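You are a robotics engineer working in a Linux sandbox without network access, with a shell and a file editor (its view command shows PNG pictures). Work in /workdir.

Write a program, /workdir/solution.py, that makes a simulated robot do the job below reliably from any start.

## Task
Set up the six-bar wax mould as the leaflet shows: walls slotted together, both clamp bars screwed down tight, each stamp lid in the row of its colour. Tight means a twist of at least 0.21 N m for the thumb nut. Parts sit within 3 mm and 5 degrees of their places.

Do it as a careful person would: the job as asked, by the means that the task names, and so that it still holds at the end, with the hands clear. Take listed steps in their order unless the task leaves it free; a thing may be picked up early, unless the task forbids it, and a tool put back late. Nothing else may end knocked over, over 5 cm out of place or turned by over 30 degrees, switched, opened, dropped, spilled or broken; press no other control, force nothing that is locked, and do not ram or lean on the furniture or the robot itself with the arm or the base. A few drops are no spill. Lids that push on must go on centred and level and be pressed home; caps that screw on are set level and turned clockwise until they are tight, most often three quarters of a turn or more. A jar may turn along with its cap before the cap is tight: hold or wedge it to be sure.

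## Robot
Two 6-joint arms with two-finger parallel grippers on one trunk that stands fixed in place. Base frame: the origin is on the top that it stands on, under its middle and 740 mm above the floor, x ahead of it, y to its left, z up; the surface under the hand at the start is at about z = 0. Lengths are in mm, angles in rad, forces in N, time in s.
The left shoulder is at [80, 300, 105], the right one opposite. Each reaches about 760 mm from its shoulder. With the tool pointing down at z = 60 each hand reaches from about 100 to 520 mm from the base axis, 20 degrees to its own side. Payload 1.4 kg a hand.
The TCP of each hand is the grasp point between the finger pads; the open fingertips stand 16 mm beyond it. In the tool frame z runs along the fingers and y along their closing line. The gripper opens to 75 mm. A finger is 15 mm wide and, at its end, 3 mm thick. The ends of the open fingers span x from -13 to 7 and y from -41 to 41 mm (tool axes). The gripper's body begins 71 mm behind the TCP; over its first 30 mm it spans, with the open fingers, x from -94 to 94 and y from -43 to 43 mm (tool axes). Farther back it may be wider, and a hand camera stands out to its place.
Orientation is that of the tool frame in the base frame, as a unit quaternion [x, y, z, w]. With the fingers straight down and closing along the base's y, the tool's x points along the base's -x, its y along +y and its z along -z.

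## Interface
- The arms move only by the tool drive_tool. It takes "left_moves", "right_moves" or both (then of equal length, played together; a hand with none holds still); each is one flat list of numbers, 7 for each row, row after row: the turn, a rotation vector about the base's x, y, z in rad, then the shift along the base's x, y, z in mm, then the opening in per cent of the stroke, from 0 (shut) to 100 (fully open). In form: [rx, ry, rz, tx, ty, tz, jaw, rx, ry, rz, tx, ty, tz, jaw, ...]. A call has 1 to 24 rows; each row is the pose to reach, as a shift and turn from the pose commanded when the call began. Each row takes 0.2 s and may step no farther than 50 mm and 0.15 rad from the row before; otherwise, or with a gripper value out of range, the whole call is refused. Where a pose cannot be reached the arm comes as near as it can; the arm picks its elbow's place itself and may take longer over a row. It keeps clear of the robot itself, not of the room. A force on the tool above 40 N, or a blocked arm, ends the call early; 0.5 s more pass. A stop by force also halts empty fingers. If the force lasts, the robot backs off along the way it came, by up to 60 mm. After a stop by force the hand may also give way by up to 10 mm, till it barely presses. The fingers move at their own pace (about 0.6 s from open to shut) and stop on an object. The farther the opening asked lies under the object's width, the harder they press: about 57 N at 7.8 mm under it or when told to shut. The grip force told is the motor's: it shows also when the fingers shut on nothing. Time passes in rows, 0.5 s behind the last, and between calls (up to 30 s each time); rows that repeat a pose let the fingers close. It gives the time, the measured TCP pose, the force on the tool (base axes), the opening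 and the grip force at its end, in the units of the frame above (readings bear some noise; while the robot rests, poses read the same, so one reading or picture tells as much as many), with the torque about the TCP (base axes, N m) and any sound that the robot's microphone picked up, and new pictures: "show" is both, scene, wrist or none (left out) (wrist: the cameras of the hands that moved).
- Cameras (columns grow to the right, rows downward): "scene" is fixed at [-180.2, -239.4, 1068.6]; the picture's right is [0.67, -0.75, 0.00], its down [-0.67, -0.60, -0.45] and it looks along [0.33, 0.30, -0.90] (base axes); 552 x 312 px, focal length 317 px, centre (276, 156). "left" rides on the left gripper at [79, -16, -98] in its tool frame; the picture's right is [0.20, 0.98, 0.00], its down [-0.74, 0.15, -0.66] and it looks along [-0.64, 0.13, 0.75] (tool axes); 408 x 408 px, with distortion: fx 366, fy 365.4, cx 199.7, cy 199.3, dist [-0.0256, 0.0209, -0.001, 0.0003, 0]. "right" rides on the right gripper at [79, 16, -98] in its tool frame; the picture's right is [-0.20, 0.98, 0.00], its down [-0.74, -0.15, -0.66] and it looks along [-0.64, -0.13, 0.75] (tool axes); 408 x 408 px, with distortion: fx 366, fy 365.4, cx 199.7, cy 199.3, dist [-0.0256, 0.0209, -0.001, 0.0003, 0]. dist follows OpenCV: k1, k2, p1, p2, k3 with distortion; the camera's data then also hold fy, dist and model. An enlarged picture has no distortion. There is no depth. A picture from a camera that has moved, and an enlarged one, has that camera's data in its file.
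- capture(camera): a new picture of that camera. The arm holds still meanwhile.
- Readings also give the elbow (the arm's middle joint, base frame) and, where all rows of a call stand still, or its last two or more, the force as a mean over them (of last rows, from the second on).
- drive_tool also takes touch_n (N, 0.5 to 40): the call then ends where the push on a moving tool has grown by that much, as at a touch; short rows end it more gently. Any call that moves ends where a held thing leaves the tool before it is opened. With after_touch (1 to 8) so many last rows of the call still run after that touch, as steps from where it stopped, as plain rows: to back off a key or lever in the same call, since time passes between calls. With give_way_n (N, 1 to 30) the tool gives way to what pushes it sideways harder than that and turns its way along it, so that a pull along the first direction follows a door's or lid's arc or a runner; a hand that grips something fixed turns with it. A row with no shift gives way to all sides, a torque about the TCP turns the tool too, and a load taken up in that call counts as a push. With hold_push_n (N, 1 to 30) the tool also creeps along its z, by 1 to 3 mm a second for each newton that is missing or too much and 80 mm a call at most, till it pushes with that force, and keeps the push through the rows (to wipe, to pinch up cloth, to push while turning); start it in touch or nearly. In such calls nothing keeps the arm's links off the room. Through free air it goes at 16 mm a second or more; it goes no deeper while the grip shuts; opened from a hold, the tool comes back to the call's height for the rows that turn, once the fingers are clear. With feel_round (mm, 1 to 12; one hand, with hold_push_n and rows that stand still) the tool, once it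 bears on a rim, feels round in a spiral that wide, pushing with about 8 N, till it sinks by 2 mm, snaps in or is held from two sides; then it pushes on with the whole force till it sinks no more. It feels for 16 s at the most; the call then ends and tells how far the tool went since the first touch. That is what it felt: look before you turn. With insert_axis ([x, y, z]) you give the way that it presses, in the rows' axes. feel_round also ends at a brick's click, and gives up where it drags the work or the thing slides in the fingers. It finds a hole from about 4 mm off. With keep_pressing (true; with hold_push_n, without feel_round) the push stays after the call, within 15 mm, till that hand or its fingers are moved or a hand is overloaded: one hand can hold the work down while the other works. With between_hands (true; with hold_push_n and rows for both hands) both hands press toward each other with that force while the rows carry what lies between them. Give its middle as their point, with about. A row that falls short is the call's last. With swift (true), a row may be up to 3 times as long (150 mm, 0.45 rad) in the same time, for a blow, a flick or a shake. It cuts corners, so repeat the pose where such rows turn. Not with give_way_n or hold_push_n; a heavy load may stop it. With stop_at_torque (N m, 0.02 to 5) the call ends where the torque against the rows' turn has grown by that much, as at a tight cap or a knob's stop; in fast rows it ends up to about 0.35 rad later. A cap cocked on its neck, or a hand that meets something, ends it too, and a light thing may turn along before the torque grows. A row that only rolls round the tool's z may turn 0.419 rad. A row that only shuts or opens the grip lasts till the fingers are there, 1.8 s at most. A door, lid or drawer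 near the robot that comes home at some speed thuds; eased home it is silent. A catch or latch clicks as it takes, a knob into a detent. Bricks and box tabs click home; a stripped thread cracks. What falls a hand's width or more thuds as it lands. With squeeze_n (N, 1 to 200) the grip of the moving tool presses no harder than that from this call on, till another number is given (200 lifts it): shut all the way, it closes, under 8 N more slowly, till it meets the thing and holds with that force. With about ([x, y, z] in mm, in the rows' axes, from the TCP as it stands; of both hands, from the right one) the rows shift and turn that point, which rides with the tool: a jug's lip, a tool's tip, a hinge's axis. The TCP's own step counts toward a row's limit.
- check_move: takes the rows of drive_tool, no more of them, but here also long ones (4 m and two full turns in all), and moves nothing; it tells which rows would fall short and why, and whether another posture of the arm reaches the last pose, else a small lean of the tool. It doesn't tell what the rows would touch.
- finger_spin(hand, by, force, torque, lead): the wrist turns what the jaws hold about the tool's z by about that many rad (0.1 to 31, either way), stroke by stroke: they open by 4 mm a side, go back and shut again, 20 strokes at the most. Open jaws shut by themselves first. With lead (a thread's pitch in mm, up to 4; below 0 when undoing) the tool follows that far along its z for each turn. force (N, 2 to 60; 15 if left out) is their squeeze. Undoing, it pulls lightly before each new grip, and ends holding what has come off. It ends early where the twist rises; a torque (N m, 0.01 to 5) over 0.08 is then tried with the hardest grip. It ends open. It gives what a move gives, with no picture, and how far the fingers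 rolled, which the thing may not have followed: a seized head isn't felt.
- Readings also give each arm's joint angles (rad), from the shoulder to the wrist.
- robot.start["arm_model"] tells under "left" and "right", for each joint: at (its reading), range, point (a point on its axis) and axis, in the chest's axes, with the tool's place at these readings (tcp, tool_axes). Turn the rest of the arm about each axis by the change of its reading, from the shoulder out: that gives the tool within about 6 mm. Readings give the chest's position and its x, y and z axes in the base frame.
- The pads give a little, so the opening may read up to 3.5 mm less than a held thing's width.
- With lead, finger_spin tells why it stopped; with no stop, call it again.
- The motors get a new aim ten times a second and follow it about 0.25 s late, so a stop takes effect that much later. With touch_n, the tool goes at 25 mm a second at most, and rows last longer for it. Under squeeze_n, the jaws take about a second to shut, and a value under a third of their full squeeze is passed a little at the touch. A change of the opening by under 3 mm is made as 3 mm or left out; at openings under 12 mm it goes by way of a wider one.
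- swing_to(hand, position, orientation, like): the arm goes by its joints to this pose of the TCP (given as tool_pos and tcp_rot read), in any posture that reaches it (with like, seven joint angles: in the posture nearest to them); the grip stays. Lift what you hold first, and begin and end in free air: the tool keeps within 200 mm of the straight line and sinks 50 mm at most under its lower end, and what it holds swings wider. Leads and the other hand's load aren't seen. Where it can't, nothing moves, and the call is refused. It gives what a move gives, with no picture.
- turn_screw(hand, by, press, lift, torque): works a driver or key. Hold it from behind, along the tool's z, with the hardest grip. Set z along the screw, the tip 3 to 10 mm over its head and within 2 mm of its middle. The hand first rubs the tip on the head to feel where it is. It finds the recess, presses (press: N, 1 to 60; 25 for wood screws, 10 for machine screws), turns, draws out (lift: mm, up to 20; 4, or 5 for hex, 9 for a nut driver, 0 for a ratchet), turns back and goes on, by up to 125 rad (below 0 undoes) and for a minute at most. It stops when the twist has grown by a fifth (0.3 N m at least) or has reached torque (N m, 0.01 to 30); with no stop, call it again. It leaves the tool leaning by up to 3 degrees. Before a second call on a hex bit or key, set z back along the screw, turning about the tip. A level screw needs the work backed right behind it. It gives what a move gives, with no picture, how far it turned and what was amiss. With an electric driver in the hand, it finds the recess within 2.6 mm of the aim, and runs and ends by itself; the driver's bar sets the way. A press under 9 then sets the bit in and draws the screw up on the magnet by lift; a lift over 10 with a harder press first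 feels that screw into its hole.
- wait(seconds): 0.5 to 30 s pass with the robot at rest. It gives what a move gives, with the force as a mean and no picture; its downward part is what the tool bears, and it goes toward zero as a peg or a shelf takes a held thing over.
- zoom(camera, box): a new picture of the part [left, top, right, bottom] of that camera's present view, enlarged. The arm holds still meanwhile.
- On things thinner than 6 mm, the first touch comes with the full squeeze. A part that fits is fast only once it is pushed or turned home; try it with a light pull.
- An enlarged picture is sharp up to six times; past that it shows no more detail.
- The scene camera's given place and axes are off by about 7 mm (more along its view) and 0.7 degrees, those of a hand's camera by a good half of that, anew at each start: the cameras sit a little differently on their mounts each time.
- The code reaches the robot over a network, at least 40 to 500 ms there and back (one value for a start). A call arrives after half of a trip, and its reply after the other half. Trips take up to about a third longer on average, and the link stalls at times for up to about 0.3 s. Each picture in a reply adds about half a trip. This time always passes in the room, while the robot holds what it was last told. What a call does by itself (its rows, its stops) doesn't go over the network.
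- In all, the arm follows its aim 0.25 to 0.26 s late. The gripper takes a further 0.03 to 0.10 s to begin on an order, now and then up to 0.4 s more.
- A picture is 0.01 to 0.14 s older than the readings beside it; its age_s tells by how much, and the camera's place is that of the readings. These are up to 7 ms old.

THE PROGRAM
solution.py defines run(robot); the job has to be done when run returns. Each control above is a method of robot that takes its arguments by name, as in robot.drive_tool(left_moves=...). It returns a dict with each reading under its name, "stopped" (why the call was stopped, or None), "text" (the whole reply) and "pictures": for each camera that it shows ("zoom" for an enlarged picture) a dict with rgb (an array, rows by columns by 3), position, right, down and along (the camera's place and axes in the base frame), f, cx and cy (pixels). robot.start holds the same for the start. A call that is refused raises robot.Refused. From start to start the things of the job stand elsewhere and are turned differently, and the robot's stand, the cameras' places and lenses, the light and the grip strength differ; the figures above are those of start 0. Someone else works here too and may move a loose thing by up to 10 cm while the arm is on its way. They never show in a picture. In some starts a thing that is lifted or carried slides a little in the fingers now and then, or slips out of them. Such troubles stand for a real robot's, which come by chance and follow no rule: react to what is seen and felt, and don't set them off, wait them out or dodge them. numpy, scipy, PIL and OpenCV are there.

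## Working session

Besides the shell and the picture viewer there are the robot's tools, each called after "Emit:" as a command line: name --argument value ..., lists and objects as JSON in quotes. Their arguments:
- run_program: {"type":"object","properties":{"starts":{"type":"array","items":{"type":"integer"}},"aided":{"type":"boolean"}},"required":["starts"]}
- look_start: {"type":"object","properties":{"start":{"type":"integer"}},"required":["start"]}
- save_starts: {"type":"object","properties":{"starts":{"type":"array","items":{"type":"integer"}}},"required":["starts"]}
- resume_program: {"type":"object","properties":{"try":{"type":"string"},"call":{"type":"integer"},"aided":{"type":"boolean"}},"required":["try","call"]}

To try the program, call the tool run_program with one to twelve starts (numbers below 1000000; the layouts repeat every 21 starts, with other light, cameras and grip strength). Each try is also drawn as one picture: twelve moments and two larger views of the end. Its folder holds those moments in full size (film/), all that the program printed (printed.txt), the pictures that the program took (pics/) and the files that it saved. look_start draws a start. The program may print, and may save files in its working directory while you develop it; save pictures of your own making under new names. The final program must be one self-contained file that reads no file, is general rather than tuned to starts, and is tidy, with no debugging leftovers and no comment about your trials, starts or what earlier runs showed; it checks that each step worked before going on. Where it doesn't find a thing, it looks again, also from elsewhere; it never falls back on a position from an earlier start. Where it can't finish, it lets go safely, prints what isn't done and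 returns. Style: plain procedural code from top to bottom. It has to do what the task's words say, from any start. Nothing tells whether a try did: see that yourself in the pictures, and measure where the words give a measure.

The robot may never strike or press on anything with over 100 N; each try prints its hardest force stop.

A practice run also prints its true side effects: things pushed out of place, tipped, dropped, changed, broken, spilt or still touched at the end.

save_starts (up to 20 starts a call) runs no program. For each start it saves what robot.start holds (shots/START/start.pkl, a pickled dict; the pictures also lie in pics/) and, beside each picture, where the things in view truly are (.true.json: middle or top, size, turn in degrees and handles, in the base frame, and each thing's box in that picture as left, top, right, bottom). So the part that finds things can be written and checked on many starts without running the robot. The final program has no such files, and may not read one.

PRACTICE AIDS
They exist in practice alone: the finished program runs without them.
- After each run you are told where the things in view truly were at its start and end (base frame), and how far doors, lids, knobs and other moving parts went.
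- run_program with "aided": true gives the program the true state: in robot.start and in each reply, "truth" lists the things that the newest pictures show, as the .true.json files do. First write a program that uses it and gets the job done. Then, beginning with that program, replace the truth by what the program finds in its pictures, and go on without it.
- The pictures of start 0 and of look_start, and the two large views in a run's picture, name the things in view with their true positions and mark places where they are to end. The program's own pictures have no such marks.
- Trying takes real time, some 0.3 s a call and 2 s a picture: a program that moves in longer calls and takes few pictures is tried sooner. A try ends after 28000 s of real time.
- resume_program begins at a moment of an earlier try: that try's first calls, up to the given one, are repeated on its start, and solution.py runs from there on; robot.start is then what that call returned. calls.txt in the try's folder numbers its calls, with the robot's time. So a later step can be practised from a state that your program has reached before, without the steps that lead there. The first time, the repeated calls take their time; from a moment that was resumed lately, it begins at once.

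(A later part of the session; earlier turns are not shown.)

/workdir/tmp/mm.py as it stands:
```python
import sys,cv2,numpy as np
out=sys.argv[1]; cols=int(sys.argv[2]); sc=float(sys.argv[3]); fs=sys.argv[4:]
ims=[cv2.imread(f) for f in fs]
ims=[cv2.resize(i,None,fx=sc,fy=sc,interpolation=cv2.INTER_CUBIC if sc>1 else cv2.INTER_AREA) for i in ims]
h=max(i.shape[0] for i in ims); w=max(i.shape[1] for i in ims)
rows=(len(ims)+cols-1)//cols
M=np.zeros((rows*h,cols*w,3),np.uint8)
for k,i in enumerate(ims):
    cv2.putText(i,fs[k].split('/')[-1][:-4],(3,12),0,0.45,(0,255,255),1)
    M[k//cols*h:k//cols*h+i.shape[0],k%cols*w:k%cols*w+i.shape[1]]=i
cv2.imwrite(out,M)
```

```bash
cd /workdir; for s in 9 13; do echo == $s; grep -E "MOVE|seen|OUTCOME|SHORT|survey" runs/037_start$s/log.txt | cut -c1-150; done
```

```text
== 9
86   SHORT None [('right hand out of reach, approached as far as the arm can', "row 11 (row 11: the arm would meet the robot's body; short by 10.0 mm 
87   SHORT None [('right hand out of reach, approached as far as the arm can', "row 1 (row 1: the arm would meet the robot's body; short by 10.0 mm an
179   survey views 53 lacking [] [('orange', 'red'), ('green',), ('blue',)]
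179   MOVE long wall [373. 218.] -> [63.  0.]  cost 2.0 left spot -30 tilt 25 t -0
190   OUTCOME None []
193   MOVE long wall [372. 253.] -> [63.  0.]  cost 2.0 left spot -30 tilt 25 t 13
226   seen 0.91 149 [ 1.37  1.11 -0.81] top 0.8
226   OUTCOME True [([464.0, 0.0, 27.0], -90.0, 0)]
226   MOVE long wall [372. 289.] -> [0. 0.]  cost 0.8 left spot -15 tilt 10 t 40
257   seen 1.00 168 [1.14 0.7  0.29] top 0.7
257   OUTCOME True [([401.0, 0.0, 27.0], -90.0, 0)]
257   MOVE long wall [372. 215.] -> [-63.   0.]  cost 0.9 left spot 23 tilt 5 t 65
286   seen 0.93 187 [0.72 0.17 1.13] top 2.1
286   OUTCOME True [([338.0, 0.0, 27.0], -90.0, 0)]
286   MOVE short wall [144. 156.] -> [   0. -135.]  cost 1.1 right spot -35 tilt 10 t 90
317   seen 0.92 110 [-0.04 -0.95 -0.72] top -0.3
317   OUTCOME True [([400.0, -135.0, 30.0], 0.0, 0)]
317   MOVE short wall [375. 323.] -> [  0. -45.]  cost 1.3 left spot -26 tilt 20 t 115
328   OUTCOME None []
331   MOVE short wall [370. 394.] -> [  0. -45.]  cost 1.3 left spot -26 tilt 20 t 123
341   OUTCOME None []
345   MOVE short wall [368. 430.] -> [  0. -45.]  cost 1.3 left spot -26 tilt 20 t 132
391   seen 0.94 123 [0.34 1.12 5.54] top 8.7
394   seen 0.81 126 [-0.59  0.6   0.78] top 0.8
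394   OUTCOME True [([400.0, -45.0, 30.0], 0.0, 0)]
394   MOVE short wall [372. 324.] -> [ 0. 45.]  cost 0.9 left spot 19 tilt 10 t 169
425   seen 0.97 106 [-0.16  1.26  0.06] top 0.7
425   OUTCOME True [([401.0, 46.0, 30.0], 0.0, 0)]
425   MOVE short wall [372. 396.] -> [  0. 135.]  cost 0.7 left spot 20 tilt 5 t 192
457   seen 0.91 111 [-0.3   1.38  0.03] top 0.4
457   OUTCOME True [([400.0, 136.0, 30.0], 0.0, 0)]
457   MOVE bar [261.   9.] -> [78.  0.]  cost 3.1 left spot -20 tilt 30 t 215
467   OUTCOME None []
471   MOVE bar [249.  37.] -> [78.  0.]  cost 3.1 left spot -20 tilt 30 t 222
509   seen 0.82 74 [2.5  0.71 1.39] top 2.3
509   OUTCOME True [([479.0, 1.0, 44.0], -91.0, 0)]
509   MOVE bar [213.  24.] -> [-78.   0.]  cost 1.2 left spot -9 tilt 5 t 247
541   seen 0.98 111 [-0.54  0.87  3.9 ] top 8.2
544   seen 1.00 122 [-0.02 -0.08  2.83] top 6.2
544   OUTCOME False [([323.0, 1.0, 44.0], -90.0, 0)]
544   MOVE bar [322.   1.] -> [-78.   0.]  cost 2.4 left spot -16 tilt 5 t 275
577   seen 0.99 115 [-0.28  0.89  3.35] top 7.2
580   seen 1.00 123 [ 0.02 -0.09  2.56] top 5.8
580   OUTCOME False [([323.0, 1.0, 44.0], -90.0, 0)]
580   MOVE bar [322.   1.] -> [-78.   0.]  cost 2.7 left spot -16 tilt 5 t 297
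615   seen 0.93 113 [-0.28  0.45  2.71] top 6.3
619   seen 0.98 120 [ 2.03  1.17 -2.18] top -1.2
619   OUTCOME False [([323.0, 1.0, 44.0], -90.0, 0)]
== 13
135   SHORT None [('left hand out of reach, approached as far as the arm can', "row 8 (row 8: the arm would meet the robot's body; short by 16.0 mm an
136   SHORT None [('left hand out of reach, approached as far as the arm can', "row 1 (row 1: the arm would meet the robot's body; short by 23.0 mm an
137   SHORT None [('left hand out of reach, approached as far as the arm can', "row 1 (row 1: the arm would meet the robot's body; short by 20.0 mm an
138   SHORT None [('left hand out of reach, approached as far as the arm can', "row 1 (row 1: the arm would meet the robot's body; short by 20.0 mm an
139   SHORT None [('left hand out of reach, approached as far as the arm can', "row 1 (row 1: the arm would meet the robot's body; short by 22.0 mm an
140   SHORT None [('left hand out of reach, approached as far as the arm can', "row 1 (row 1: the arm would meet the robot's body; short by 21.0 mm an
141   SHORT None [('left hand out of reach, approached as far as the arm can', "row 1 (row 1: the arm would meet the robot's body; short by 22.0 mm an
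142   SHORT None [('left hand out of reach, approached as far as the arm can', "row 1 (row 1: the arm would meet the robot's body; short by 21.0 mm an
143   SHORT None [('left hand out of reach, approached as far as the arm can', "row 1 (row 1: the arm would meet the robot's body; short by 22.0 mm an
144   SHORT None [('left hand out of reach, approached as far as the arm can', "row 1 (row 1: the arm would meet the robot's body; short by 23.0 mm an
145   SHORT None [('left hand out of reach, approached as far as the arm can', "row 1 (row 1: the arm would meet the robot's body; short by 22.0 mm an
146   SHORT None [('left hand out of reach, approached as far as the arm can', "row 1 (row 1: the arm would meet the robot's body; short by 20.0 mm an
147   SHORT None [('left hand out of reach, approached as far as the arm can', "row 1 (row 1: the arm would meet the robot's body; short by 20.0 mm an
148   SHORT None [('left hand out of reach, approached as far as the arm can', "row 1 (row 1: the arm would meet the robot's body; short by 25.0 mm an
149   SHORT None [('left hand out of reach, approached as far as the arm can', "row 1 (row 1: the arm would meet the robot's body; short by 22.0 mm an
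150   SHORT None [('left hand out of reach, approached as far as the arm can', "row 1 (row 1: the arm would meet the robot's body; short by 21.0 mm an
151   SHORT None [('left hand out of reach, approached as far as the arm can', "row 1 (row 1: the arm would meet the robot's body; short by 23.0 mm an
152   SHORT None [('left hand out of reach, approached as far as the arm can', "row 1 (row 1: the arm would meet the robot's body; short by 21.0 mm an
153   SHORT None [('left hand out of reach, approached as far as the arm can', "row 1 (row 1: the arm would meet the robot's body; short by 21.0 mm an
154   SHORT None [('left hand out of reach, approached as far as the arm can', "row 1 (row 1: the arm would meet the robot's body; short by 22.0 mm an
155   SHORT None [('left hand out of reach, approached as far as the arm can', "row 1 (row 1: the arm would meet the robot's body; short by 22.0 mm an
156   SHORT None [('left hand out of reach, approached as far as the arm can', "row 1 (row 1: the arm would meet the robot's body; short by 20.0 mm an
157   SHORT None [('left hand out of reach, approached as far as the arm can', "row 1 (row 1: the arm would meet the robot's body; short by 22.0 mm an
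158   SHORT None [('left hand out of reach, approached as far as the arm can', "row 1 (row 1: the arm would meet the robot's body; short by 22.0 mm an
159   SHORT None [('left hand out of reach, approached as far as the arm can', "row 1 (row 1: the arm would meet the robot's body; short by 21.0 mm an
160   SHORT None [('left hand out of reach, approached as far as the arm can', "row 1 (row 1: the arm would meet the robot's body; short by 20.0 mm an
161   SHORT None [('left hand out of reach, approached as far as the arm can', "row 1 (row 1: the arm would meet the robot's body; short by 21.0 mm an
162   SHORT None [('left hand out of reach, approached as far as the arm can', "row 1 (row 1: the arm would meet the robot's body; short by 21.0 mm an
163   SHORT None [('left hand out of reach, approached as far as the arm can', "row 1 (row 1: the arm would meet the robot's body; short by 21.0 mm an
164   SHORT None [('left hand out of reach, approached as far as the arm can', "row 1 (row 1: the arm would meet the robot's body; short by 21.0 mm an
165   SHORT None [('left hand out of reach, approached as far as the arm can', "row 1 (row 1: the arm would meet the robot's body; short by 20.0 mm an
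166   SHORT None [('left hand out of reach, approached as far as the arm can', "row 1 (row 1: the arm would meet the robot's body; short by 22.0 mm an
167   SHORT None [('left hand out of reach, approached as far as the arm can', "row 1 (row 1: the arm would meet the robot's body; short by 20.0 mm an
168   SHORT None [('left hand out of reach, approached as far as the arm can', "row 1 (row 1: the arm would meet the robot's body; short by 20.0 mm an
169   SHORT None [('left hand out of reach, approached as far as the arm can', "row 1 (row 1: the arm would meet the robot's body; short by 22.0 mm an
170   SHORT None [('left hand out of reach, approached as far as the arm can', "row 1 (row 1: the arm would meet the robot's body; short by 22.0 mm an
171   SHORT None [('left hand out of reach, approached as far as the arm can', "row 1 (row 1: the arm would meet the robot's body; short by 19.0 mm an
172   SHORT None [('left hand out of reach, approached as far as the arm can', "row 1 (row 1: the arm would meet the robot's body; short by 21.0 mm an
173   SHORT None [('left hand out of reach, approached as far as the arm can', "row 1 (row 1: the arm would meet the robot's body; short by 18.0 mm an
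174   SHORT None [('left hand out of reach, approached as far as the arm can', "row 1 (row 1: the arm would meet the robot's body; short by 22.0 mm an
175   SHORT None [('left hand out of reach, approached as far as the arm can', "row 1 (row 1: the arm would meet the robot's body; short by 20.0 mm an
176   SHORT None [('left hand out of reach, approached as far as the arm can', "row 1 (row 1: the arm would meet the robot's body; short by 21.0 mm an
177   SHORT None [('left hand out of reach, approached as far as the arm can', "row 1 (row 1: the arm would meet the robot's body; short by 22.0 mm an
178   SHORT None [('left hand out of reach, approached as far as the arm can', "row 1 (row 1: the arm would meet the robot's body; short by 21.0 mm an
179   SHORT None [('left hand out of reach, approached as far as the arm can', "row 1 (row 1: the arm would meet the robot's body; short by 23.0 mm an
180   SHORT None [('left hand out of reach, approached as far as the arm can', "row 1 (row 1: the arm would meet the robot's body; short by 20.0 mm an
181   SHORT None [('left hand out of reach, approached as far as the arm can', "row 1 (row 1: the arm would meet the robot's body; short by 22.0 mm an
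182   SHORT None [('left hand out of reach, approached as far as the arm can', "row 1 (row 1: the arm would meet the robot's body; short by 22.0 mm an
183   SHORT None [('left hand out of reach, approached as far as the arm can', "row 1 (row 1: the arm would meet the robot's body; short by 22.0 mm an
184   SHORT None [('left hand out of reach, approached as far as the arm can', "row 1 (row 1: the arm would meet the robot's body; short by 20.0 mm an
185   SHORT None [('left hand out of reach, approached as far as the arm can', "row 1 (row 1: the arm would meet the robot's body; short by 21.0 mm an
186   SHORT None [('left hand out of reach, approached as far as the arm can', "row 1 (row 1: the arm would meet the robot's body; short by 23.0 mm an
187   SHORT None [('left hand out of reach, approached as far as the arm can', "row 1 (row 1: the arm would meet the robot's body; short by 22.0 mm an
188   SHORT None [('left hand out of reach, approached as far as the arm can', "row 1 (row 1: the arm would meet the robot's body; short by 24.0 mm an
188   survey views 40 lacking [('bar', ('dark',)), ('nut', ('brass', 'wood', 'light', 'orange'))] [('orange', 'red'), ('green',), ('blue',)]
189   SHORT None [('left hand out of reach, approached as far as the arm can', "row 1 (row 1: the arm would meet the robot's body; short by 21.0 mm an
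193   SHORT None [('left hand out of reach, approached as far as the arm can', "row 1 (row 1: the arm would meet the robot's body; short by 21.0 mm an
197   SHORT None [('left hand out of reach, approached as far as the arm can', "row 1 (row 1: the arm would meet the robot's body; short by 21.0 mm an
201   SHORT None [('left hand out of reach, approached as far as the arm can', "row 1 (row 1: the arm would meet the robot's body; short by 21.0 mm an
205   SHORT None [('left hand out of reach, approached as far as the arm can', "row 1 (row 1: the arm would meet the robot's body; short by 21.0 mm an
209   SHORT None [('left hand out of reach, approached as far as the arm can', "row 1 (row 1: the arm would meet the robot's body; short by 20.0 mm an
213   SHORT None [('left hand out of reach, approached as far as the arm can', "row 1 (row 1: the arm would meet the robot's body; short by 21.0 mm an
217   SHORT None [('left hand out of reach, approached as far as the arm can', "row 1 (row 1: the arm would meet the robot's body; short by 21.0 mm an
221   SHORT None [('left hand out of reach, approached as far as the arm can', "row 1 (row 1: the arm would meet the robot's body; short by 21.0 mm an
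225   SHORT None [('left hand out of reach, approached as far as the arm can', "row 1 (row 1: the arm would meet the robot's body; short by 21.0 mm an
231   SHORT None [('left hand out of reach, approached as far as the arm can', "row 1 (row 1: the arm would meet the robot's body; short by 20.0 mm an
235   SHORT None [('left hand out of reach, approached as far as the arm can', "row 1 (row 1: the arm would meet the robot's body; short by 20.0 mm an
239   SHORT None [('left hand out of reach, approached as far as the arm can', "row 1 (row 1: the arm would meet the robot's body; short by 21.0 mm an
243   SHORT None [('left hand out of reach, approached as far as the arm can', "row 1 (row 1: the arm would meet the robot's body; short by 21.0 mm an
248   SHORT None [('left hand out of reach, approached as far as the arm can', "row 1 (row 1: the arm would meet the robot's body; short by 21.0 mm an
252   SHORT None [('left hand out of reach, approached as far as the arm can', "row 1 (row 1: the arm would meet the robot's body; short by 21.0 mm an
256   SHORT None [('left hand out of reach, approached as far as the arm can', "row 1 (row 1: the arm would meet the robot's body; short by 20.0 mm an
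260   SHORT None [('left hand out of reach, approached as far as the arm can', "row 1 (row 1: the arm would meet the robot's body; short by 20.0 mm an
264   SHORT None [('left hand out of reach, approached as far as the arm can', "row 1 (row 1: the arm would meet the robot's body; short by 21.0 mm an
268   SHORT None [('left hand out of reach, approached as far as the arm can', "row 1 (row 1: the arm would meet the robot's body; short by 21.0 mm an
272   SHORT None [('left hand out of reach, approached as far as the arm can', "row 1 (row 1: the arm would meet the robot's body; short by 20.0 mm an
276   SHORT None [('left hand out of reach, approached as far as the arm can', "row 1 (row 1: the arm would meet the robot's body; short by 21.0 mm an
280   SHORT None [('left hand out of reach, approached as far as the arm can', "row 1 (row 1: the arm would meet the robot's body; short by 21.0 mm an
284   SHORT None [('left hand out of reach, approached as far as the arm can', "row 1 (row 1: the arm would meet the robot's body; short by 20.0 mm an
288   SHORT None [('left hand out of reach, approached as far as the arm can', "row 1 (row 1: the arm would meet the robot's body; short by 21.0 mm an
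< truncated lines 132-164 >
...e [('left hand out of reach, approached as far as the arm can', "row 1 (row 1: the arm would meet the robot's body; short by 23.0 mm an
331   SHORT None [('left hand out of reach, approached as far as the arm can', "row 1 (row 1: the arm would meet the robot's body; short by 21.0 mm an
332   SHORT None [('left hand out of reach, approached as far as the arm can', "row 1 (row 1: the arm would meet the robot's body; short by 20.0 mm an
333   SHORT None [('left hand out of reach, approached as far as the arm can', "row 1 (row 1: the arm would meet the robot's body; short by 19.0 mm an
334   SHORT None [('left hand out of reach, approached as far as the arm can', "row 1 (row 1: the arm would meet the robot's body; short by 22.0 mm an
335   SHORT None [('left hand out of reach, approached as far as the arm can', "row 1 (row 1: the arm would meet the robot's body; short by 22.0 mm an
336   SHORT None [('left hand out of reach, approached as far as the arm can', "row 1 (row 1: the arm would meet the robot's body; short by 21.0 mm an
337   SHORT None [('left hand out of reach, approached as far as the arm can', "row 1 (row 1: the arm would meet the robot's body; short by 19.0 mm an
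338   SHORT None [('left hand out of reach, approached as far as the arm can', "row 1 (row 1: the arm would meet the robot's body; short by 20.0 mm an
339   SHORT None [('left hand out of reach, approached as far as the arm can', "row 1 (row 1: the arm would meet the robot's body; short by 19.0 mm an
340   SHORT None [('left hand out of reach, approached as far as the arm can', "row 1 (row 1: the arm would meet the robot's body; short by 22.0 mm an
341   SHORT None [('left hand out of reach, approached as far as the arm can', "row 1 (row 1: the arm would meet the robot's body; short by 20.0 mm an
342   SHORT None [('left hand out of reach, approached as far as the arm can', "row 1 (row 1: the arm would meet the robot's body; short by 22.0 mm an
343   SHORT None [('left hand out of reach, approached as far as the arm can', "row 1 (row 1: the arm would meet the robot's body; short by 20.0 mm an
344   SHORT None [('left hand out of reach, approached as far as the arm can', "row 1 (row 1: the arm would meet the robot's body; short by 20.0 mm an
345   SHORT None [('left hand out of reach, approached as far as the arm can', "row 1 (row 1: the arm would meet the robot's body; short by 20.0 mm an
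346   SHORT None [('left hand out of reach, approached as far as the arm can', "row 1 (row 1: the arm would meet the robot's body; short by 22.0 mm an
347   SHORT None [('left hand out of reach, approached as far as the arm can', "row 1 (row 1: the arm would meet the robot's body; short by 20.0 mm an
348   SHORT None [('left hand out of reach, approached as far as the arm can', "row 1 (row 1: the arm would meet the robot's body; short by 21.0 mm an
349   SHORT None [('left hand out of reach, approached as far as the arm can', "row 1 (row 1: the arm would meet the robot's body; short by 22.0 mm an
350   SHORT None [('left hand out of reach, approached as far as the arm can', "row 1 (row 1: the arm would meet the robot's body; short by 21.0 mm an
351   SHORT None [('left hand out of reach, approached as far as the arm can', "row 1 (row 1: the arm would meet the robot's body; short by 21.0 mm an
352   SHORT None [('left hand out of reach, approached as far as the arm can', "row 1 (row 1: the arm would meet the robot's body; short by 21.0 mm an
353   SHORT None [('left hand out of reach, approached as far as the arm can', "row 1 (row 1: the arm would meet the robot's body; short by 20.0 mm an
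354   SHORT None [('left hand out of reach, approached as far as the arm can', "row 1 (row 1: the arm would meet the robot's body; short by 24.0 mm an
355   SHORT None [('left hand out of reach, approached as far as the arm can', "row 1 (row 1: the arm would meet the robot's body; short by 23.0 mm an
356   SHORT None [('left hand out of reach, approached as far as the arm can', "row 1 (row 1: the arm would meet the robot's body; short by 22.0 mm an
357   SHORT None [('left hand out of reach, approached as far as the arm can', "row 1 (row 1: the arm would meet the robot's body; short by 22.0 mm an
358   SHORT None [('left hand out of reach, approached as far as the arm can', "row 1 (row 1: the arm would meet the robot's body; short by 20.0 mm an
359   SHORT None [('left hand out of reach, approached as far as the arm can', "row 1 (row 1: the arm would meet the robot's body; short by 21.0 mm an
360   SHORT None [('left hand out of reach, approached as far as the arm can', "row 1 (row 1: the arm would meet the robot's body; short by 21.0 mm an
361   SHORT None [('left hand out of reach, approached as far as the arm can', "row 1 (row 1: the arm would meet the robot's body; short by 19.0 mm an
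362   SHORT None [('left hand out of reach, approached as far as the arm can', "row 1 (row 1: the arm would meet the robot's body; short by 21.0 mm an
363   SHORT None [('left hand out of reach, approached as far as the arm can', "row 1 (row 1: the arm would meet the robot's body; short by 23.0 mm an
364   SHORT None [('left hand out of reach, approached as far as the arm can', "row 1 (row 1: the arm would meet the robot's body; short by 20.0 mm an
365   SHORT None [('left hand out of reach, approached as far as the arm can', "row 1 (row 1: the arm would meet the robot's body; short by 20.0 mm an
366   SHORT None [('left hand out of reach, approached as far as the arm can', "row 1 (row 1: the arm would meet the robot's body; short by 21.0 mm an
367   SHORT None [('left hand out of reach, approached as far as the arm can', "row 1 (row 1: the arm would meet the robot's body; short by 22.0 mm an
368   SHORT None [('left hand out of reach, approached as far as the arm can', "row 1 (row 1: the arm would meet the robot's body; short by 21.0 mm an
369   SHORT None [('left hand out of reach, approached as far as the arm can', "row 1 (row 1: the arm would meet the robot's body; short by 21.0 mm an
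370   SHORT None [('left hand out of reach, approached as far as the arm can', "row 1 (row 1: the arm would meet the robot's body; short by 20.0 mm an
371   SHORT None [('left hand out of reach, approached as far as the arm can', "row 1 (row 1: the arm would meet the robot's body; short by 23.0 mm an
372   SHORT None [('left hand out of reach, approached as far as the arm can', "row 1 (row 1: the arm would meet the robot's body; short by 21.0 mm an
373   SHORT None [('left hand out of reach, approached as far as the arm can', "row 1 (row 1: the arm would meet the robot's body; short by 20.0 mm an
374   SHORT None [('left hand out of reach, approached as far as the arm can', "row 1 (row 1: the arm would meet the robot's body; short by 21.0 mm an
375   SHORT None [('left hand out of reach, approached as far as the arm can', "row 1 (row 1: the arm would meet the robot's body; short by 22.0 mm an
376   SHORT None [('left hand out of reach, approached as far as the arm can', "row 1 (row 1: the arm would meet the robot's body; short by 21.0 mm an
377   SHORT None [('left hand out of reach, approached as far as the arm can', "row 1 (row 1: the arm would meet the robot's body; short by 23.0 mm an
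378   SHORT None [('left hand out of reach, approached as far as the arm can', "row 1 (row 1: the arm would meet the robot's body; short by 20.0 mm an
379   SHORT None [('left hand out of reach, approached as far as the arm can', "row 1 (row 1: the arm would meet the robot's body; short by 21.0 mm an
380   SHORT None [('left hand out of reach, approached as far as the arm can', "row 1 (row 1: the arm would meet the robot's body; short by 21.0 mm an
381   SHORT None [('left hand out of reach, approached as far as the arm can', "row 1 (row 1: the arm would meet the robot's body; short by 20.0 mm an
382   SHORT None [('left hand out of reach, approached as far as the arm can', "row 1 (row 1: the arm would meet the robot's body; short by 19.0 mm an
383   SHORT None [('left hand out of reach, approached as far as the arm can', "row 1 (row 1: the arm would meet the robot's body; short by 19.0 mm an
384   SHORT None [('left hand out of reach, approached as far as the arm can', "row 1 (row 1: the arm would meet the robot's body; short by 20.0 mm an
385   SHORT None [('left hand out of reach, approached as far as the arm can', "row 1 (row 1: the arm would meet the robot's body; short by 22.0 mm an
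386   SHORT None [('left hand out of reach, approached as far as the arm can', "row 1 (row 1: the arm would meet the robot's body; short by 23.0 mm an
387   SHORT None [('left hand out of reach, approached as far as the arm can', "row 1 (row 1: the arm would meet the robot's body; short by 22.0 mm an
388   SHORT None [('left hand out of reach, approached as far as the arm can', "row 1 (row 1: the arm would meet the robot's body; short by 21.0 mm an
389   SHORT None [('left hand out of reach, approached as far as the arm can', "row 1 (row 1: the arm would meet the robot's body; short by 20.0 mm an
390   SHORT None [('left hand out of reach, approached as far as the arm can', "row 1 (row 1: the arm would meet the robot's body; short by 21.0 mm an
391   SHORT None [('left hand out of reach, approached as far as the arm can', "row 1 (row 1: the arm would meet the robot's body; short by 20.0 mm an
392   SHORT None [('left hand out of reach, approached as far as the arm can', "row 1 (row 1: the arm would meet the robot's body; short by 21.0 mm an
393   SHORT None [('left hand out of reach, approached as far as the arm can', "row 1 (row 1: the arm would meet the robot's body; short by 21.0 mm an
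394   SHORT None [('left hand out of reach, approached as far as the arm can', "row 1 (row 1: the arm would meet the robot's body; short by 23.0 mm an
395   SHORT None [('left hand out of reach, approached as far as the arm can', "row 1 (row 1: the arm would meet the robot's body; short by 22.0 mm an
396   SHORT None [('left hand out of reach, approached as far as the arm can', "row 1 (row 1: the arm would meet the robot's body; short by 21.0 mm an
397   SHORT None [('left hand out of reach, approached as far as the arm can', "row 1 (row 1: the arm would meet the robot's body; short by 21.0 mm an
398   SHORT None [('left hand out of reach, approached as far as the arm can', "row 1 (row 1: the arm would meet the robot's body; short by 21.0 mm an
399   SHORT None [('left hand out of reach, approached as far as the arm can', "row 1 (row 1: the arm would meet the robot's body; short by 21.0 mm an
400   SHORT None [('left hand out of reach, approached as far as the arm can', "row 1 (row 1: the arm would meet the robot's body; short by 20.0 mm an
401   SHORT None [('left hand out of reach, approached as far as the arm can', "row 1 (row 1: the arm would meet the robot's body; short by 20.0 mm an
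402   SHORT None [('left hand out of reach, approached as far as the arm can', "row 1 (row 1: the arm would meet the robot's body; short by 21.0 mm an
403   SHORT None [('left hand out of reach, approached as far as the arm can', "row 1 (row 1: the arm would meet the robot's body; short by 21.0 mm an
404   SHORT None [('left hand out of reach, approached as far as the arm can', "row 1 (row 1: the arm would meet the robot's body; short by 22.0 mm an
405   SHORT None [('left hand out of reach, approached as far as the arm can', "row 1 (row 1: the arm would meet the robot's body; short by 21.0 mm an
406   SHORT None [('left hand out of reach, approached as far as the arm can', "row 1 (row 1: the arm would meet the robot's body; short by 21.0 mm an
407   SHORT None [('left hand out of reach, approached as far as the arm can', "row 1 (row 1: the arm would meet the robot's body; short by 20.0 mm an
408   SHORT None [('left hand out of reach, approached as far as the arm can', "row 1 (row 1: the arm would meet the robot's body; short by 20.0 mm an
409   SHORT None [('left hand out of reach, approached as far as the arm can', "row 1 (row 1: the arm would meet the robot's body; short by 20.0 mm an
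410   SHORT None [('left hand out of reach, approached as far as the arm can', "row 1 (row 1: the arm would meet the robot's body; short by 20.0 mm an
411   SHORT None [('left hand out of reach, approached as far as the arm can', "row 1 (row 1: the arm would meet the robot's body; short by 21.0 mm an
412   SHORT None [('left hand out of reach, approached as far as the arm can', "row 1 (row 1: the arm would meet the robot's body; short by 19.0 mm an
413   SHORT None [('left hand out of reach, approached as far as the arm can', "row 1 (row 1: the arm would meet the robot's body; short by 21.0 mm an
414   SHORT None [('left hand out of reach, approached as far as the arm can', "row 1 (row 1: the arm would meet the robot's body; short by 20.0 mm an
415   SHORT None [('left hand out of reach, approached as far as the arm can', "row 1 (row 1: the arm would meet the robot's body; short by 22.0 mm an
416   SHORT None [('left hand out of reach, approached as far as the arm can', "row 1 (row 1: the arm would meet the robot's body; short by 23.0 mm an
435   MOVE long wall [322. 362.] -> [63.  0.]  cost 0.7 left spot 23 tilt 5 t -0
464   seen 0.95 172 [-0.13 -0.35  0.36] top 0.4
464   OUTCOME True [([414.0, 150.0, 27.0], -90.0, 0)]
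464   MOVE long wall [322. 398.] -> [0. 0.]  cost 0.4 left spot -2 tilt 5 t 25
493   seen 0.95 188 [ 1.49 -0.01  0.21] top 1.0
493   OUTCOME True [([351.0, 150.0, 27.0], -90.0, 0)]
493   MOVE long wall [326. 437.] -> [-63.   0.]  cost 0.6 left spot 23 tilt 5 t 49
525   seen 0.93 170 [-0.34 -0.12  0.54] top 0.6
525   OUTCOME True [([288.0, 150.0, 27.0], -90.0, 0)]
525   MOVE short wall [327. 473.] -> [   0. -135.]  cost 0.8 left spot -34 tilt 5 t 75
558   seen 0.94 109 [-0.    0.11 -1.04] top -0.6
558   OUTCOME True [([350.0, 15.0, 30.0], 0.0, 0)]
558   MOVE short wall [327. 509.] -> [  0. -45.]  cost 0.6 left spot 20 tilt 5 t 99
589   seen 1.00 89 [-0.02  1.06 -1.15] top -0.4
589   OUTCOME True [([351.0, 105.0, 30.0], 0.0, 0)]
589   MOVE short wall [168. 638.] -> [ 0. 45.]  cost 0.6 left spot 20 tilt 5 t 122
620   seen 0.98 85 [ 0.05  0.22 -0.91] top -0.1
620   OUTCOME True [([350.0, 194.0, 30.0], 180.0, 0)]
620   MOVE short wall [327. 545.] -> [  0. 135.]  cost 0.6 left spot 20 tilt 5 t 145
650   seen 0.93 89 [ 0.07  0.14 -0.7 ] top -0.5
650   OUTCOME True [([351.0, 285.0, 30.0], 0.0, 0)]
650   MOVE bar [207. 173.] -> [78.  0.]  cost 1.3 left spot 6 tilt 5 t 165
688   seen 0.99 126 [ 0.85 -0.66  7.06] top 9.6
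691   seen 0.99 114 [-0.08  0.07  2.05] top 4.4
691   OUTCOME False [([429.0, 150.0, 44.0], 90.0, 0)]
691   MOVE bar [149. 161.] -> [78.  0.]  cost 1.4 left spot 14 tilt 10 t 196
726   seen 0.95 134 [ 0.62 -0.08  9.56] top 11.3
729   seen 0.83 123 [-1.82 -1.   15.11] top 19.5
729   OUTCOME False [([429.0, 149.0, 56.0], 90.0, 0), ([429.0, 150.0, 44.0], 90.0, 0)]
```

```bash
cd /workdir; cat > dev/lg.sh <<'E'
#!/bin/bash
# usage: lg.sh run pattern [from to]
awk -v a=${3:-0} -v b=${4:-99999} '$1>=a && $1<=b' /workdir/runs/$1/log.txt | grep -E "$2" | awk '{ if ($2=="SHORT") { n++; if (n<=1) print } else { if (n>1) print "   ... SHORT x" n; n=0; print } } END { if (n>1) print "   ... SHORT x" n }' | sed -e "s/hand out of reach, approached as far as the arm can//" | cut -c1-${W:-170}
E
chmod +x dev/lg.sh; W=330 dev/lg.sh 037_start13 SHORT 135 136;  W=330 dev/lg.sh 037_start13 SHORT 136 136; W=330 dev/lg.sh 037_start13 SHORT 416 416; W=330 dev/lg.sh 037_start9 SHORT 86 86;  W=330 dev/lg.sh 037_start2 "SHORT|survey"; W=330 dev/lg.sh 037_start17 "SHORT|survey" | head
python3 tmp/mm.py tmp/a.png 3 0.7 runs/037_start9/fits/054[14]_*_bar.jpg runs/037_start13/fits/06{88,91}_*_bar.jpg runs/037_start17/fits/046[36]_*_bar.jpg
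```

```text
135   SHORT None [('left ', "row 8 (row 8: the arm would meet the robot's body; short by 16.0 mm and 0.052 rad)")] [-0.38 -0.16  1.68  1.36 -0.03  1.71] [-2.22 -0.11  1.64  1.36 -0.04  1.75]
   ... SHORT x2
136   SHORT None [('left ', "row 1 (row 1: the arm would meet the robot's body; short by 23.0 mm and 0.07 rad)")] [-0.21 -0.26  2.02  1.46  0.2   1.6 ] [-2.22 -0.11  1.64  1.36 -0.04  1.75]
416   SHORT None [('left ', "row 1 (row 1: the arm would meet the robot's body; short by 23.0 mm and 0.07 rad)")] [-1.87 -0.68  1.98  1.46 -0.49  1.7 ] [-2.22 -0.12  1.64  1.36 -0.04  1.75]
86   SHORT None [('right ', "row 11 (row 11: the arm would meet the robot's body; short by 10.0 mm and 0.087 rad)")] [ 2.39 -0.13  1.79  1.34 -0.15 -1.26] [ 1.4  -0.08  1.99  1.38  0.4  -1.58]
161   survey views 49 lacking [] [('orange', 'red'), ('green',), ('blue',)]
48   SHORT None [('right ', "row 19 (row 19: the arm would meet the robot's body; short by 22.0 mm and 0.087 rad)")] [ 2.16 -0.21  1.91  1.39  0.07 -1.69] [ 1.7  -0.23  1.89  1.38  0.09 -1.68]
   ... SHORT x25
209   survey views 53 lacking [] [('orange', 'red'), ('green',), ('blue',)]
485   SHORT None [('right ', 'row 3 (row 3: joint 4 at its end (1 is at the shoulder); short by 10.0 mm and 0.0 rad)')] [0.74 0.76 0.65 1.6  0.2  0.85] [0.74 0.66 0.73 1.52 0.2  0.83]
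   ... SHORT x7
```

View /workdir/tmp/a.png

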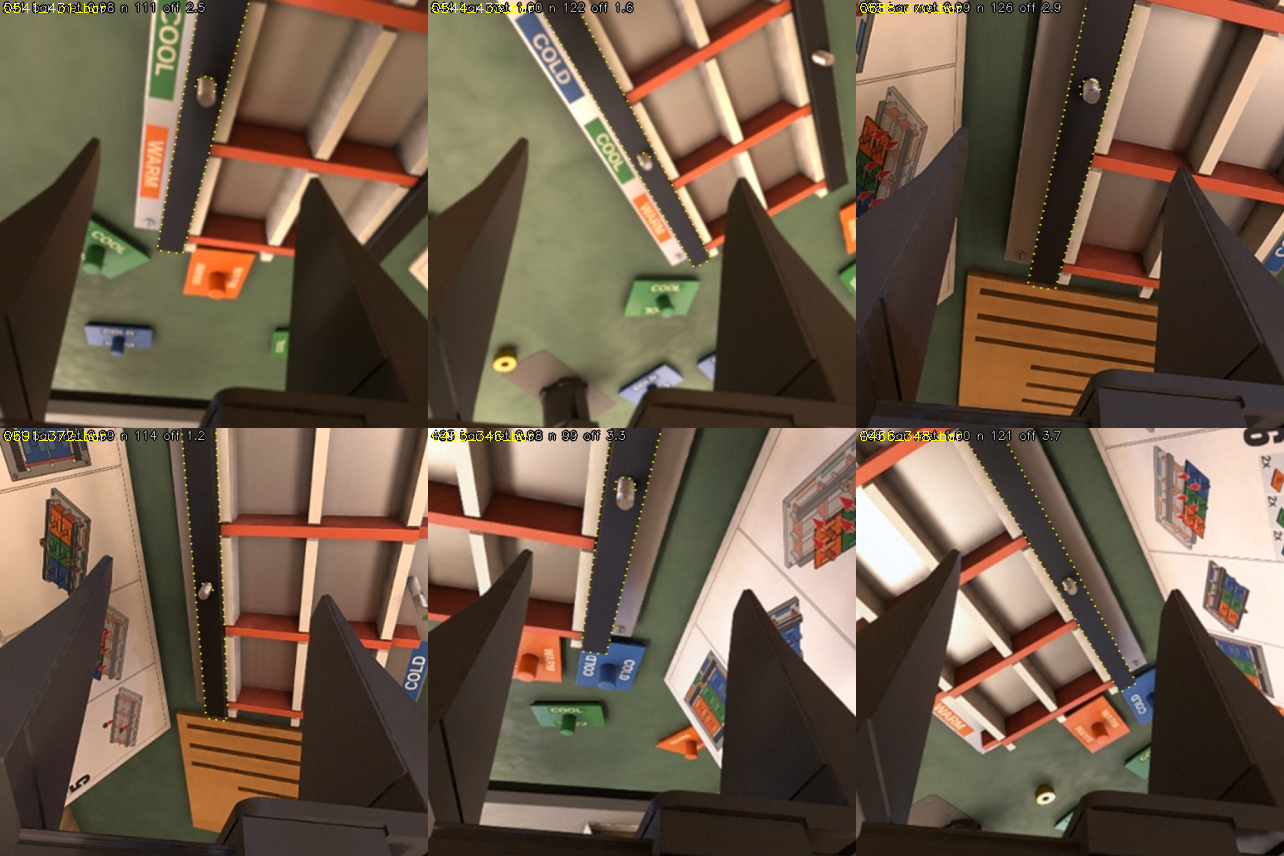

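```bash
cd /workdir; awk '($1>=180 && $1<=193)||($1>=318&&$1<=345)||($1>=458&&$1<=471)' runs/037_start9/fits.txt | grep -v mould | cut -c1-110; sed -n '180,191p' runs/037_start9/calls.txt | tr '\n' ';'; ls runs/037_start9/fits | grep -E "^0(18|32|33|46)" | tr '\n' ' '
```

```text
183 long wall met 0.72 n 128 off 1.2 [ 0.01 -3.2   0.19] [-0.13  0.33 -0.42]
187 long wall met 0.66 n 135 off 1.4 [ 0.99  0.38 -0.6 ] [-0.14  0.39  0.18]
193 long wall met 0.88 n 180 off 1.3 [3.03 3.34 0.86] [-0.07  0.17 -0.19]
193 long wall met 0.90 n 180 off 3.9 [-12.8    7.95   0.82] [-0.08  0.27 -1.6 ]
321 short wall met 0.88 n 90 off 1.1 [-3.83  0.39  0.02] [ 0.27  0.   -0.06]
325 short wall met 0.69 n 127 off 2.6 [ 3.73  0.38 -0.58] [0.06 0.12 0.07]
331 short wall met 1.00 n 94 off 1.0 [-3.16 -1.52 -0.11] [-0.   -0.01  1.3 ]
334 short wall met 0.76 n 103 off 2.3 [8.3  0.76 4.13] [-0.04  0.    0.09]
338 short wall met 0.64 n 109 off 2.1 [-2.16  0.87 -1.66] [-0.12 -0.29 -0.1 ]
345 short wall met 1.00 n 103 off 0.6 [-0.25 -1.89  0.74] [ 0.01 -0.    0.17]
345 short wall met 0.97 n 111 off 1.5 [ 3.19 -4.34  0.67] [ 0.15  0.   -0.59]
460 bar met 0.96 n 82 off 0.9 [-1.86 -0.73  2.15] [-0.01  0.    0.05]
464 bar met 0.29 n 106 off 2.4 [ 2.1  -0.08 -2.1 ] [-0.45  0.1  -0.11]
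471 bar met 0.90 n 120 off 2.2 [-3.66 -6.68 -2.73] [ 0.04 -0.02 -0.28]
180 311.4 s drive_tool;181 313.5 s drive_tool;182 314.8 s wait;183 314.9 s capture;184 315.2 s check_move;185 317.1 s drive_tool;186 318.2 s wait;187 318.4 s capture;188 319.6 s drive_tool;189 322.1 s drive_tool;190 323.6 s drive_tool;191 329.0 s drive_tool;0183_330_longwall.jpg 0187_331_longwall.jpg 0321_371_shortwall.jpg 0325_372_shortwall.jpg 0331_373_shortwall.jpg 0334_374_shortwall.jpg 0338_375_shortwall.jpg 0460_411_bar.jpg 0464_412_bar.jpg 
```

```bash
cd /workdir; python3 tmp/mm.py tmp/a.png 3 0.72 runs/037_start9/fits/{0183,0187,0321,0325,0331,0334,0338,0460,0464}_*.jpg
```

```text
(no output)
```

View /workdir/tmp/a.png

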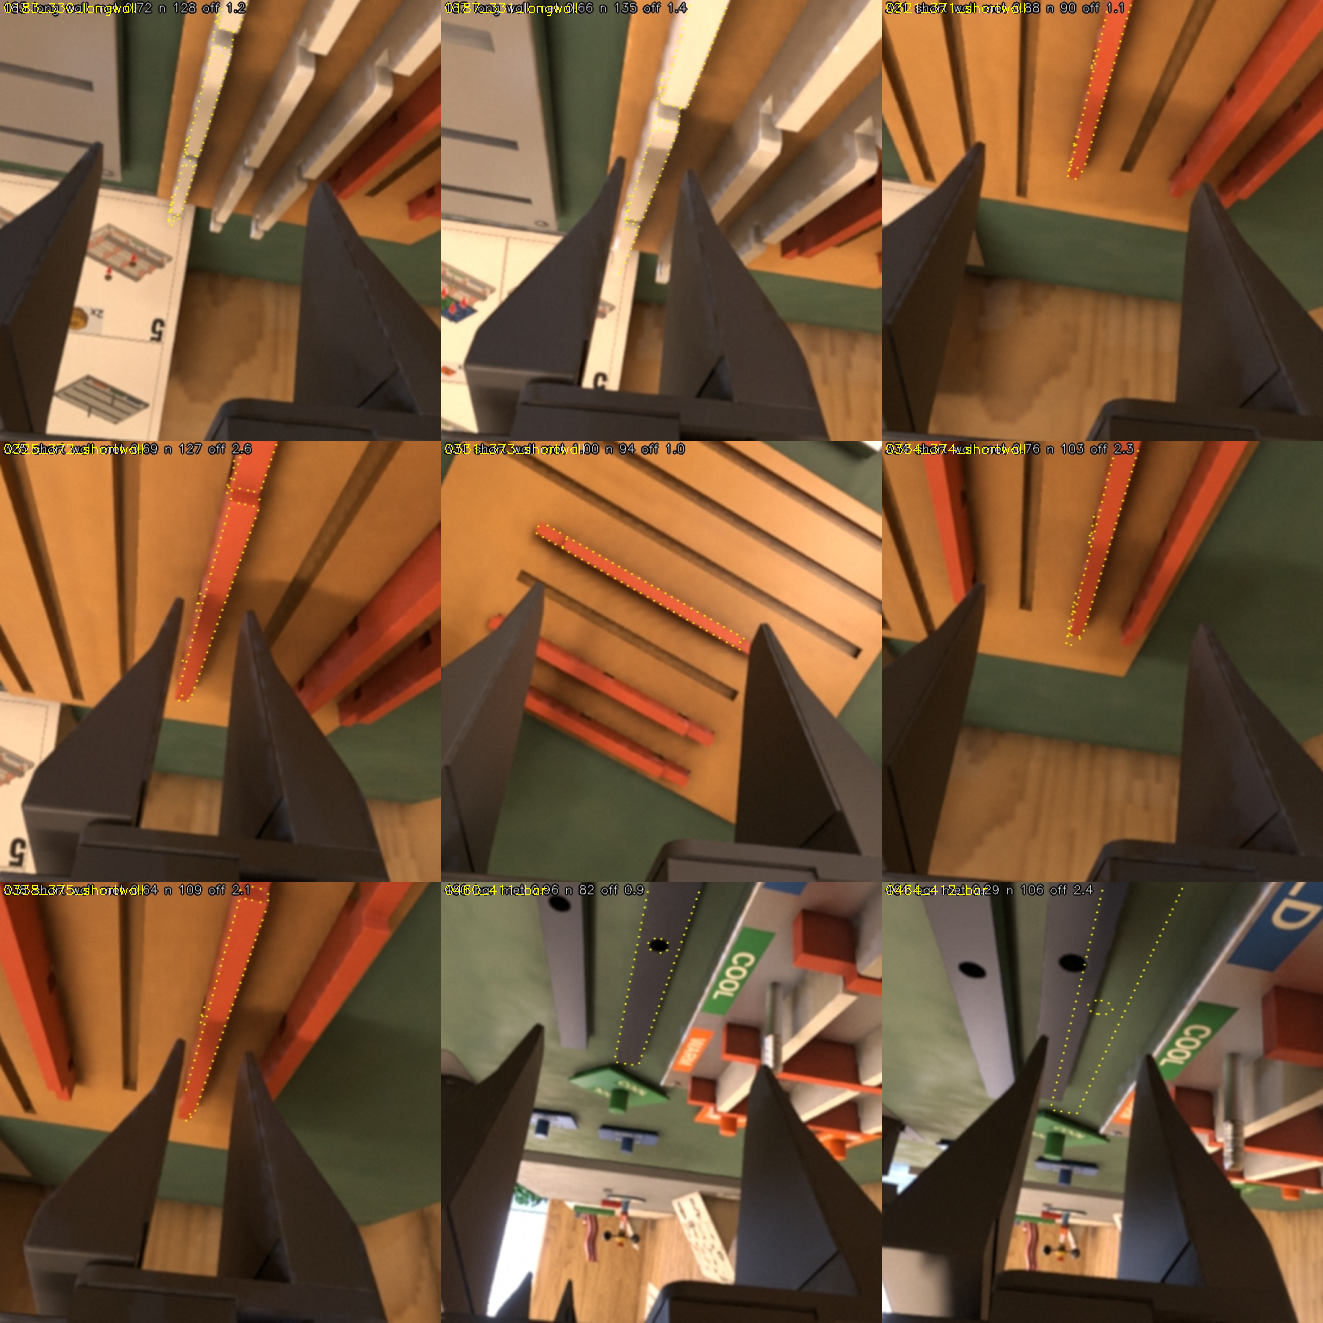

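```bash
cd /workdir; dev/lg.sh 037_start2 "MOVE|OUTCOME|seen|down|pressed|sweep" 440 | tail -32;  awk '($1>=812 && $1<=826)||($1>=860)' runs/037_start2/fits.txt | cut -c1-100 | head -40
```

```text
475   seen 0.93 45 [-0.35 -0.18  0.07] top 1.5
475   OUTCOME True [([323.0, 199.0, 44.0], 90.0, 0)]
475   MOVE nut [107.  70.] -> [78.  0.]  cost 0.9 left spot -3 tilt 10 t 241
610   sweep 120 turned 2230 twists 0.4 [0.02 0.05 0.   0.05 0.08 0.06 0.09 0.1  0.26 0.33 0.4  0.5  0.64 0.76]
614   OUTCOME True []
614   MOVE nut [362. -64.] -> [-78.   0.]  cost 0.8 left spot -1 tilt 5 t 383
747   sweep 120 turned 2198 twists 0.8 [ 0.03  0.02 -0.   -0.   -0.01 -0.02 -0.    0.01  0.04  0.    0.02  0.11  0.57  0.79]
751   OUTCOME True [([323.0, 200.0, 59.0], 175.0, 0)]
751   MOVE lid [465. -91.] -> [ 31.5 -90. ]  cost 2.5 left spot 6 tilt 30 t 516
772   down [-0.83 -1.17 -0.62] -0.2
773   pressed [ 0.25  0.21 -0.39] -0.2
779   seen 0.88 84 [-0.43 -2.07 -0.73] top -0.1
779   OUTCOME True [([432.0, 110.0, 54.0], -90.0, 0)]
779   MOVE lid [138. -93.] -> [31.5  0. ]  cost 0.6 left spot 1 tilt 5 t 536
805   down [-1.04 -0.84  0.56] 0.6
806   pressed [-1.09 -0.73  0.51] 0.7
812   seen 0.82 133 [-0.35  1.22 -0.97] top -0.5
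812   OUTCOME True [([432.0, 201.0, 54.0], 90.0, 0)]
812   MOVE lid [ 277. -285.] -> [31.5 90. ]  cost 4.0 left spot -7 tilt 45 t 559
822   OUTCOME None []
826   MOVE lid [ 281. -286.] -> [31.5 90. ] relay [140.   0.] cost 4.7 right spot 1 tilt 0 t 574
850   OUTCOME False [([140.0, 2.0, 16.0], -150.0, 0)]
850   MOVE lid [139.   0.] -> [31.5 90. ]  cost 0.4 left spot -0 tilt 5 t 593
877   down [-1.61 -1.34  4.67] 4.8
878   pressed [-1.97  0.21  5.25] 5.3
879   pressed [-4.18  0.8   4.91] 5.2
880   pressed [-5.3  -0.27  5.  ] 5.4
886   seen 0.89 181 [-5.75 -0.35 12.39] top 13.4
889   seen 0.88 123 [-4.53  1.01  1.93] top 2.5
889   OUTCOME False [([428.0, 291.0, 58.0], -90.0, 7)]
812 mould met 0.96 n 507 off 1.8 [-1.65  0.42  0.72] [ 0.02  0.33 -0.23]
812 lid met 0.82 n 133 off 1.7 [-0.28  1.26 -0.97] [ 0.29 -0.52  0.7 ]
815 lid met 0.92 n 130 off 3.0 [ 2.52 -1.53  4.18] [-0.75  0.36  0.3 ]
819 lid met 0.61 n 147 off 3.7 [ 3.14  0.07 -0.34] [ 1.03 -0.2   0.48]
826 lid met 0.96 n 137 off 1.6 [-1.21  0.74  3.56] [-0.17  0.1   0.42]
860 lid met 0.88 n 215 off 2.7 [1.28 0.05 1.97] [-0.32  0.7   0.36]
863 lid met 0.95 n 232 off 2.7 [ 0.1  -0.16  2.07] [-0.42  0.6   0.13]
868 lid met 0.92 n 203 off 1.5 [-0.1  -0.05 -0.  ] [0.11 0.98 0.06]
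868 mould met 0.94 n 281 off 1.3 [-0.48  0.24 -0.18] [-0.21 -0.07 -0.07]
871 lid met 0.95 n 202 off 1.4 [-0.11 -0.11  0.06] [-0.05 -0.91 -0.08]
871 mould met 0.92 n 416 off 0.7 [-0.48  0.46 -0.06] [ 0.09  0.15 -0.07]
886 mould met 0.94 n 379 off 1.4 [-0.61  0.54 -0.25] [-0.1   0.27 -0.03]
886 lid met 0.89 n 181 off 7.1 [-5.62 -0.18 12.41] [ 0.98 -0.56  0.44]
889 mould met 0.85 n 903 off 2.6 [-0.62 -2.93 -0.34] [-0.05  0.04 -0.26]
889 lid met 0.88 n 123 off 5.0 [-4.68  1.05  1.94] [ 0.01  1.14 -0.55]
```

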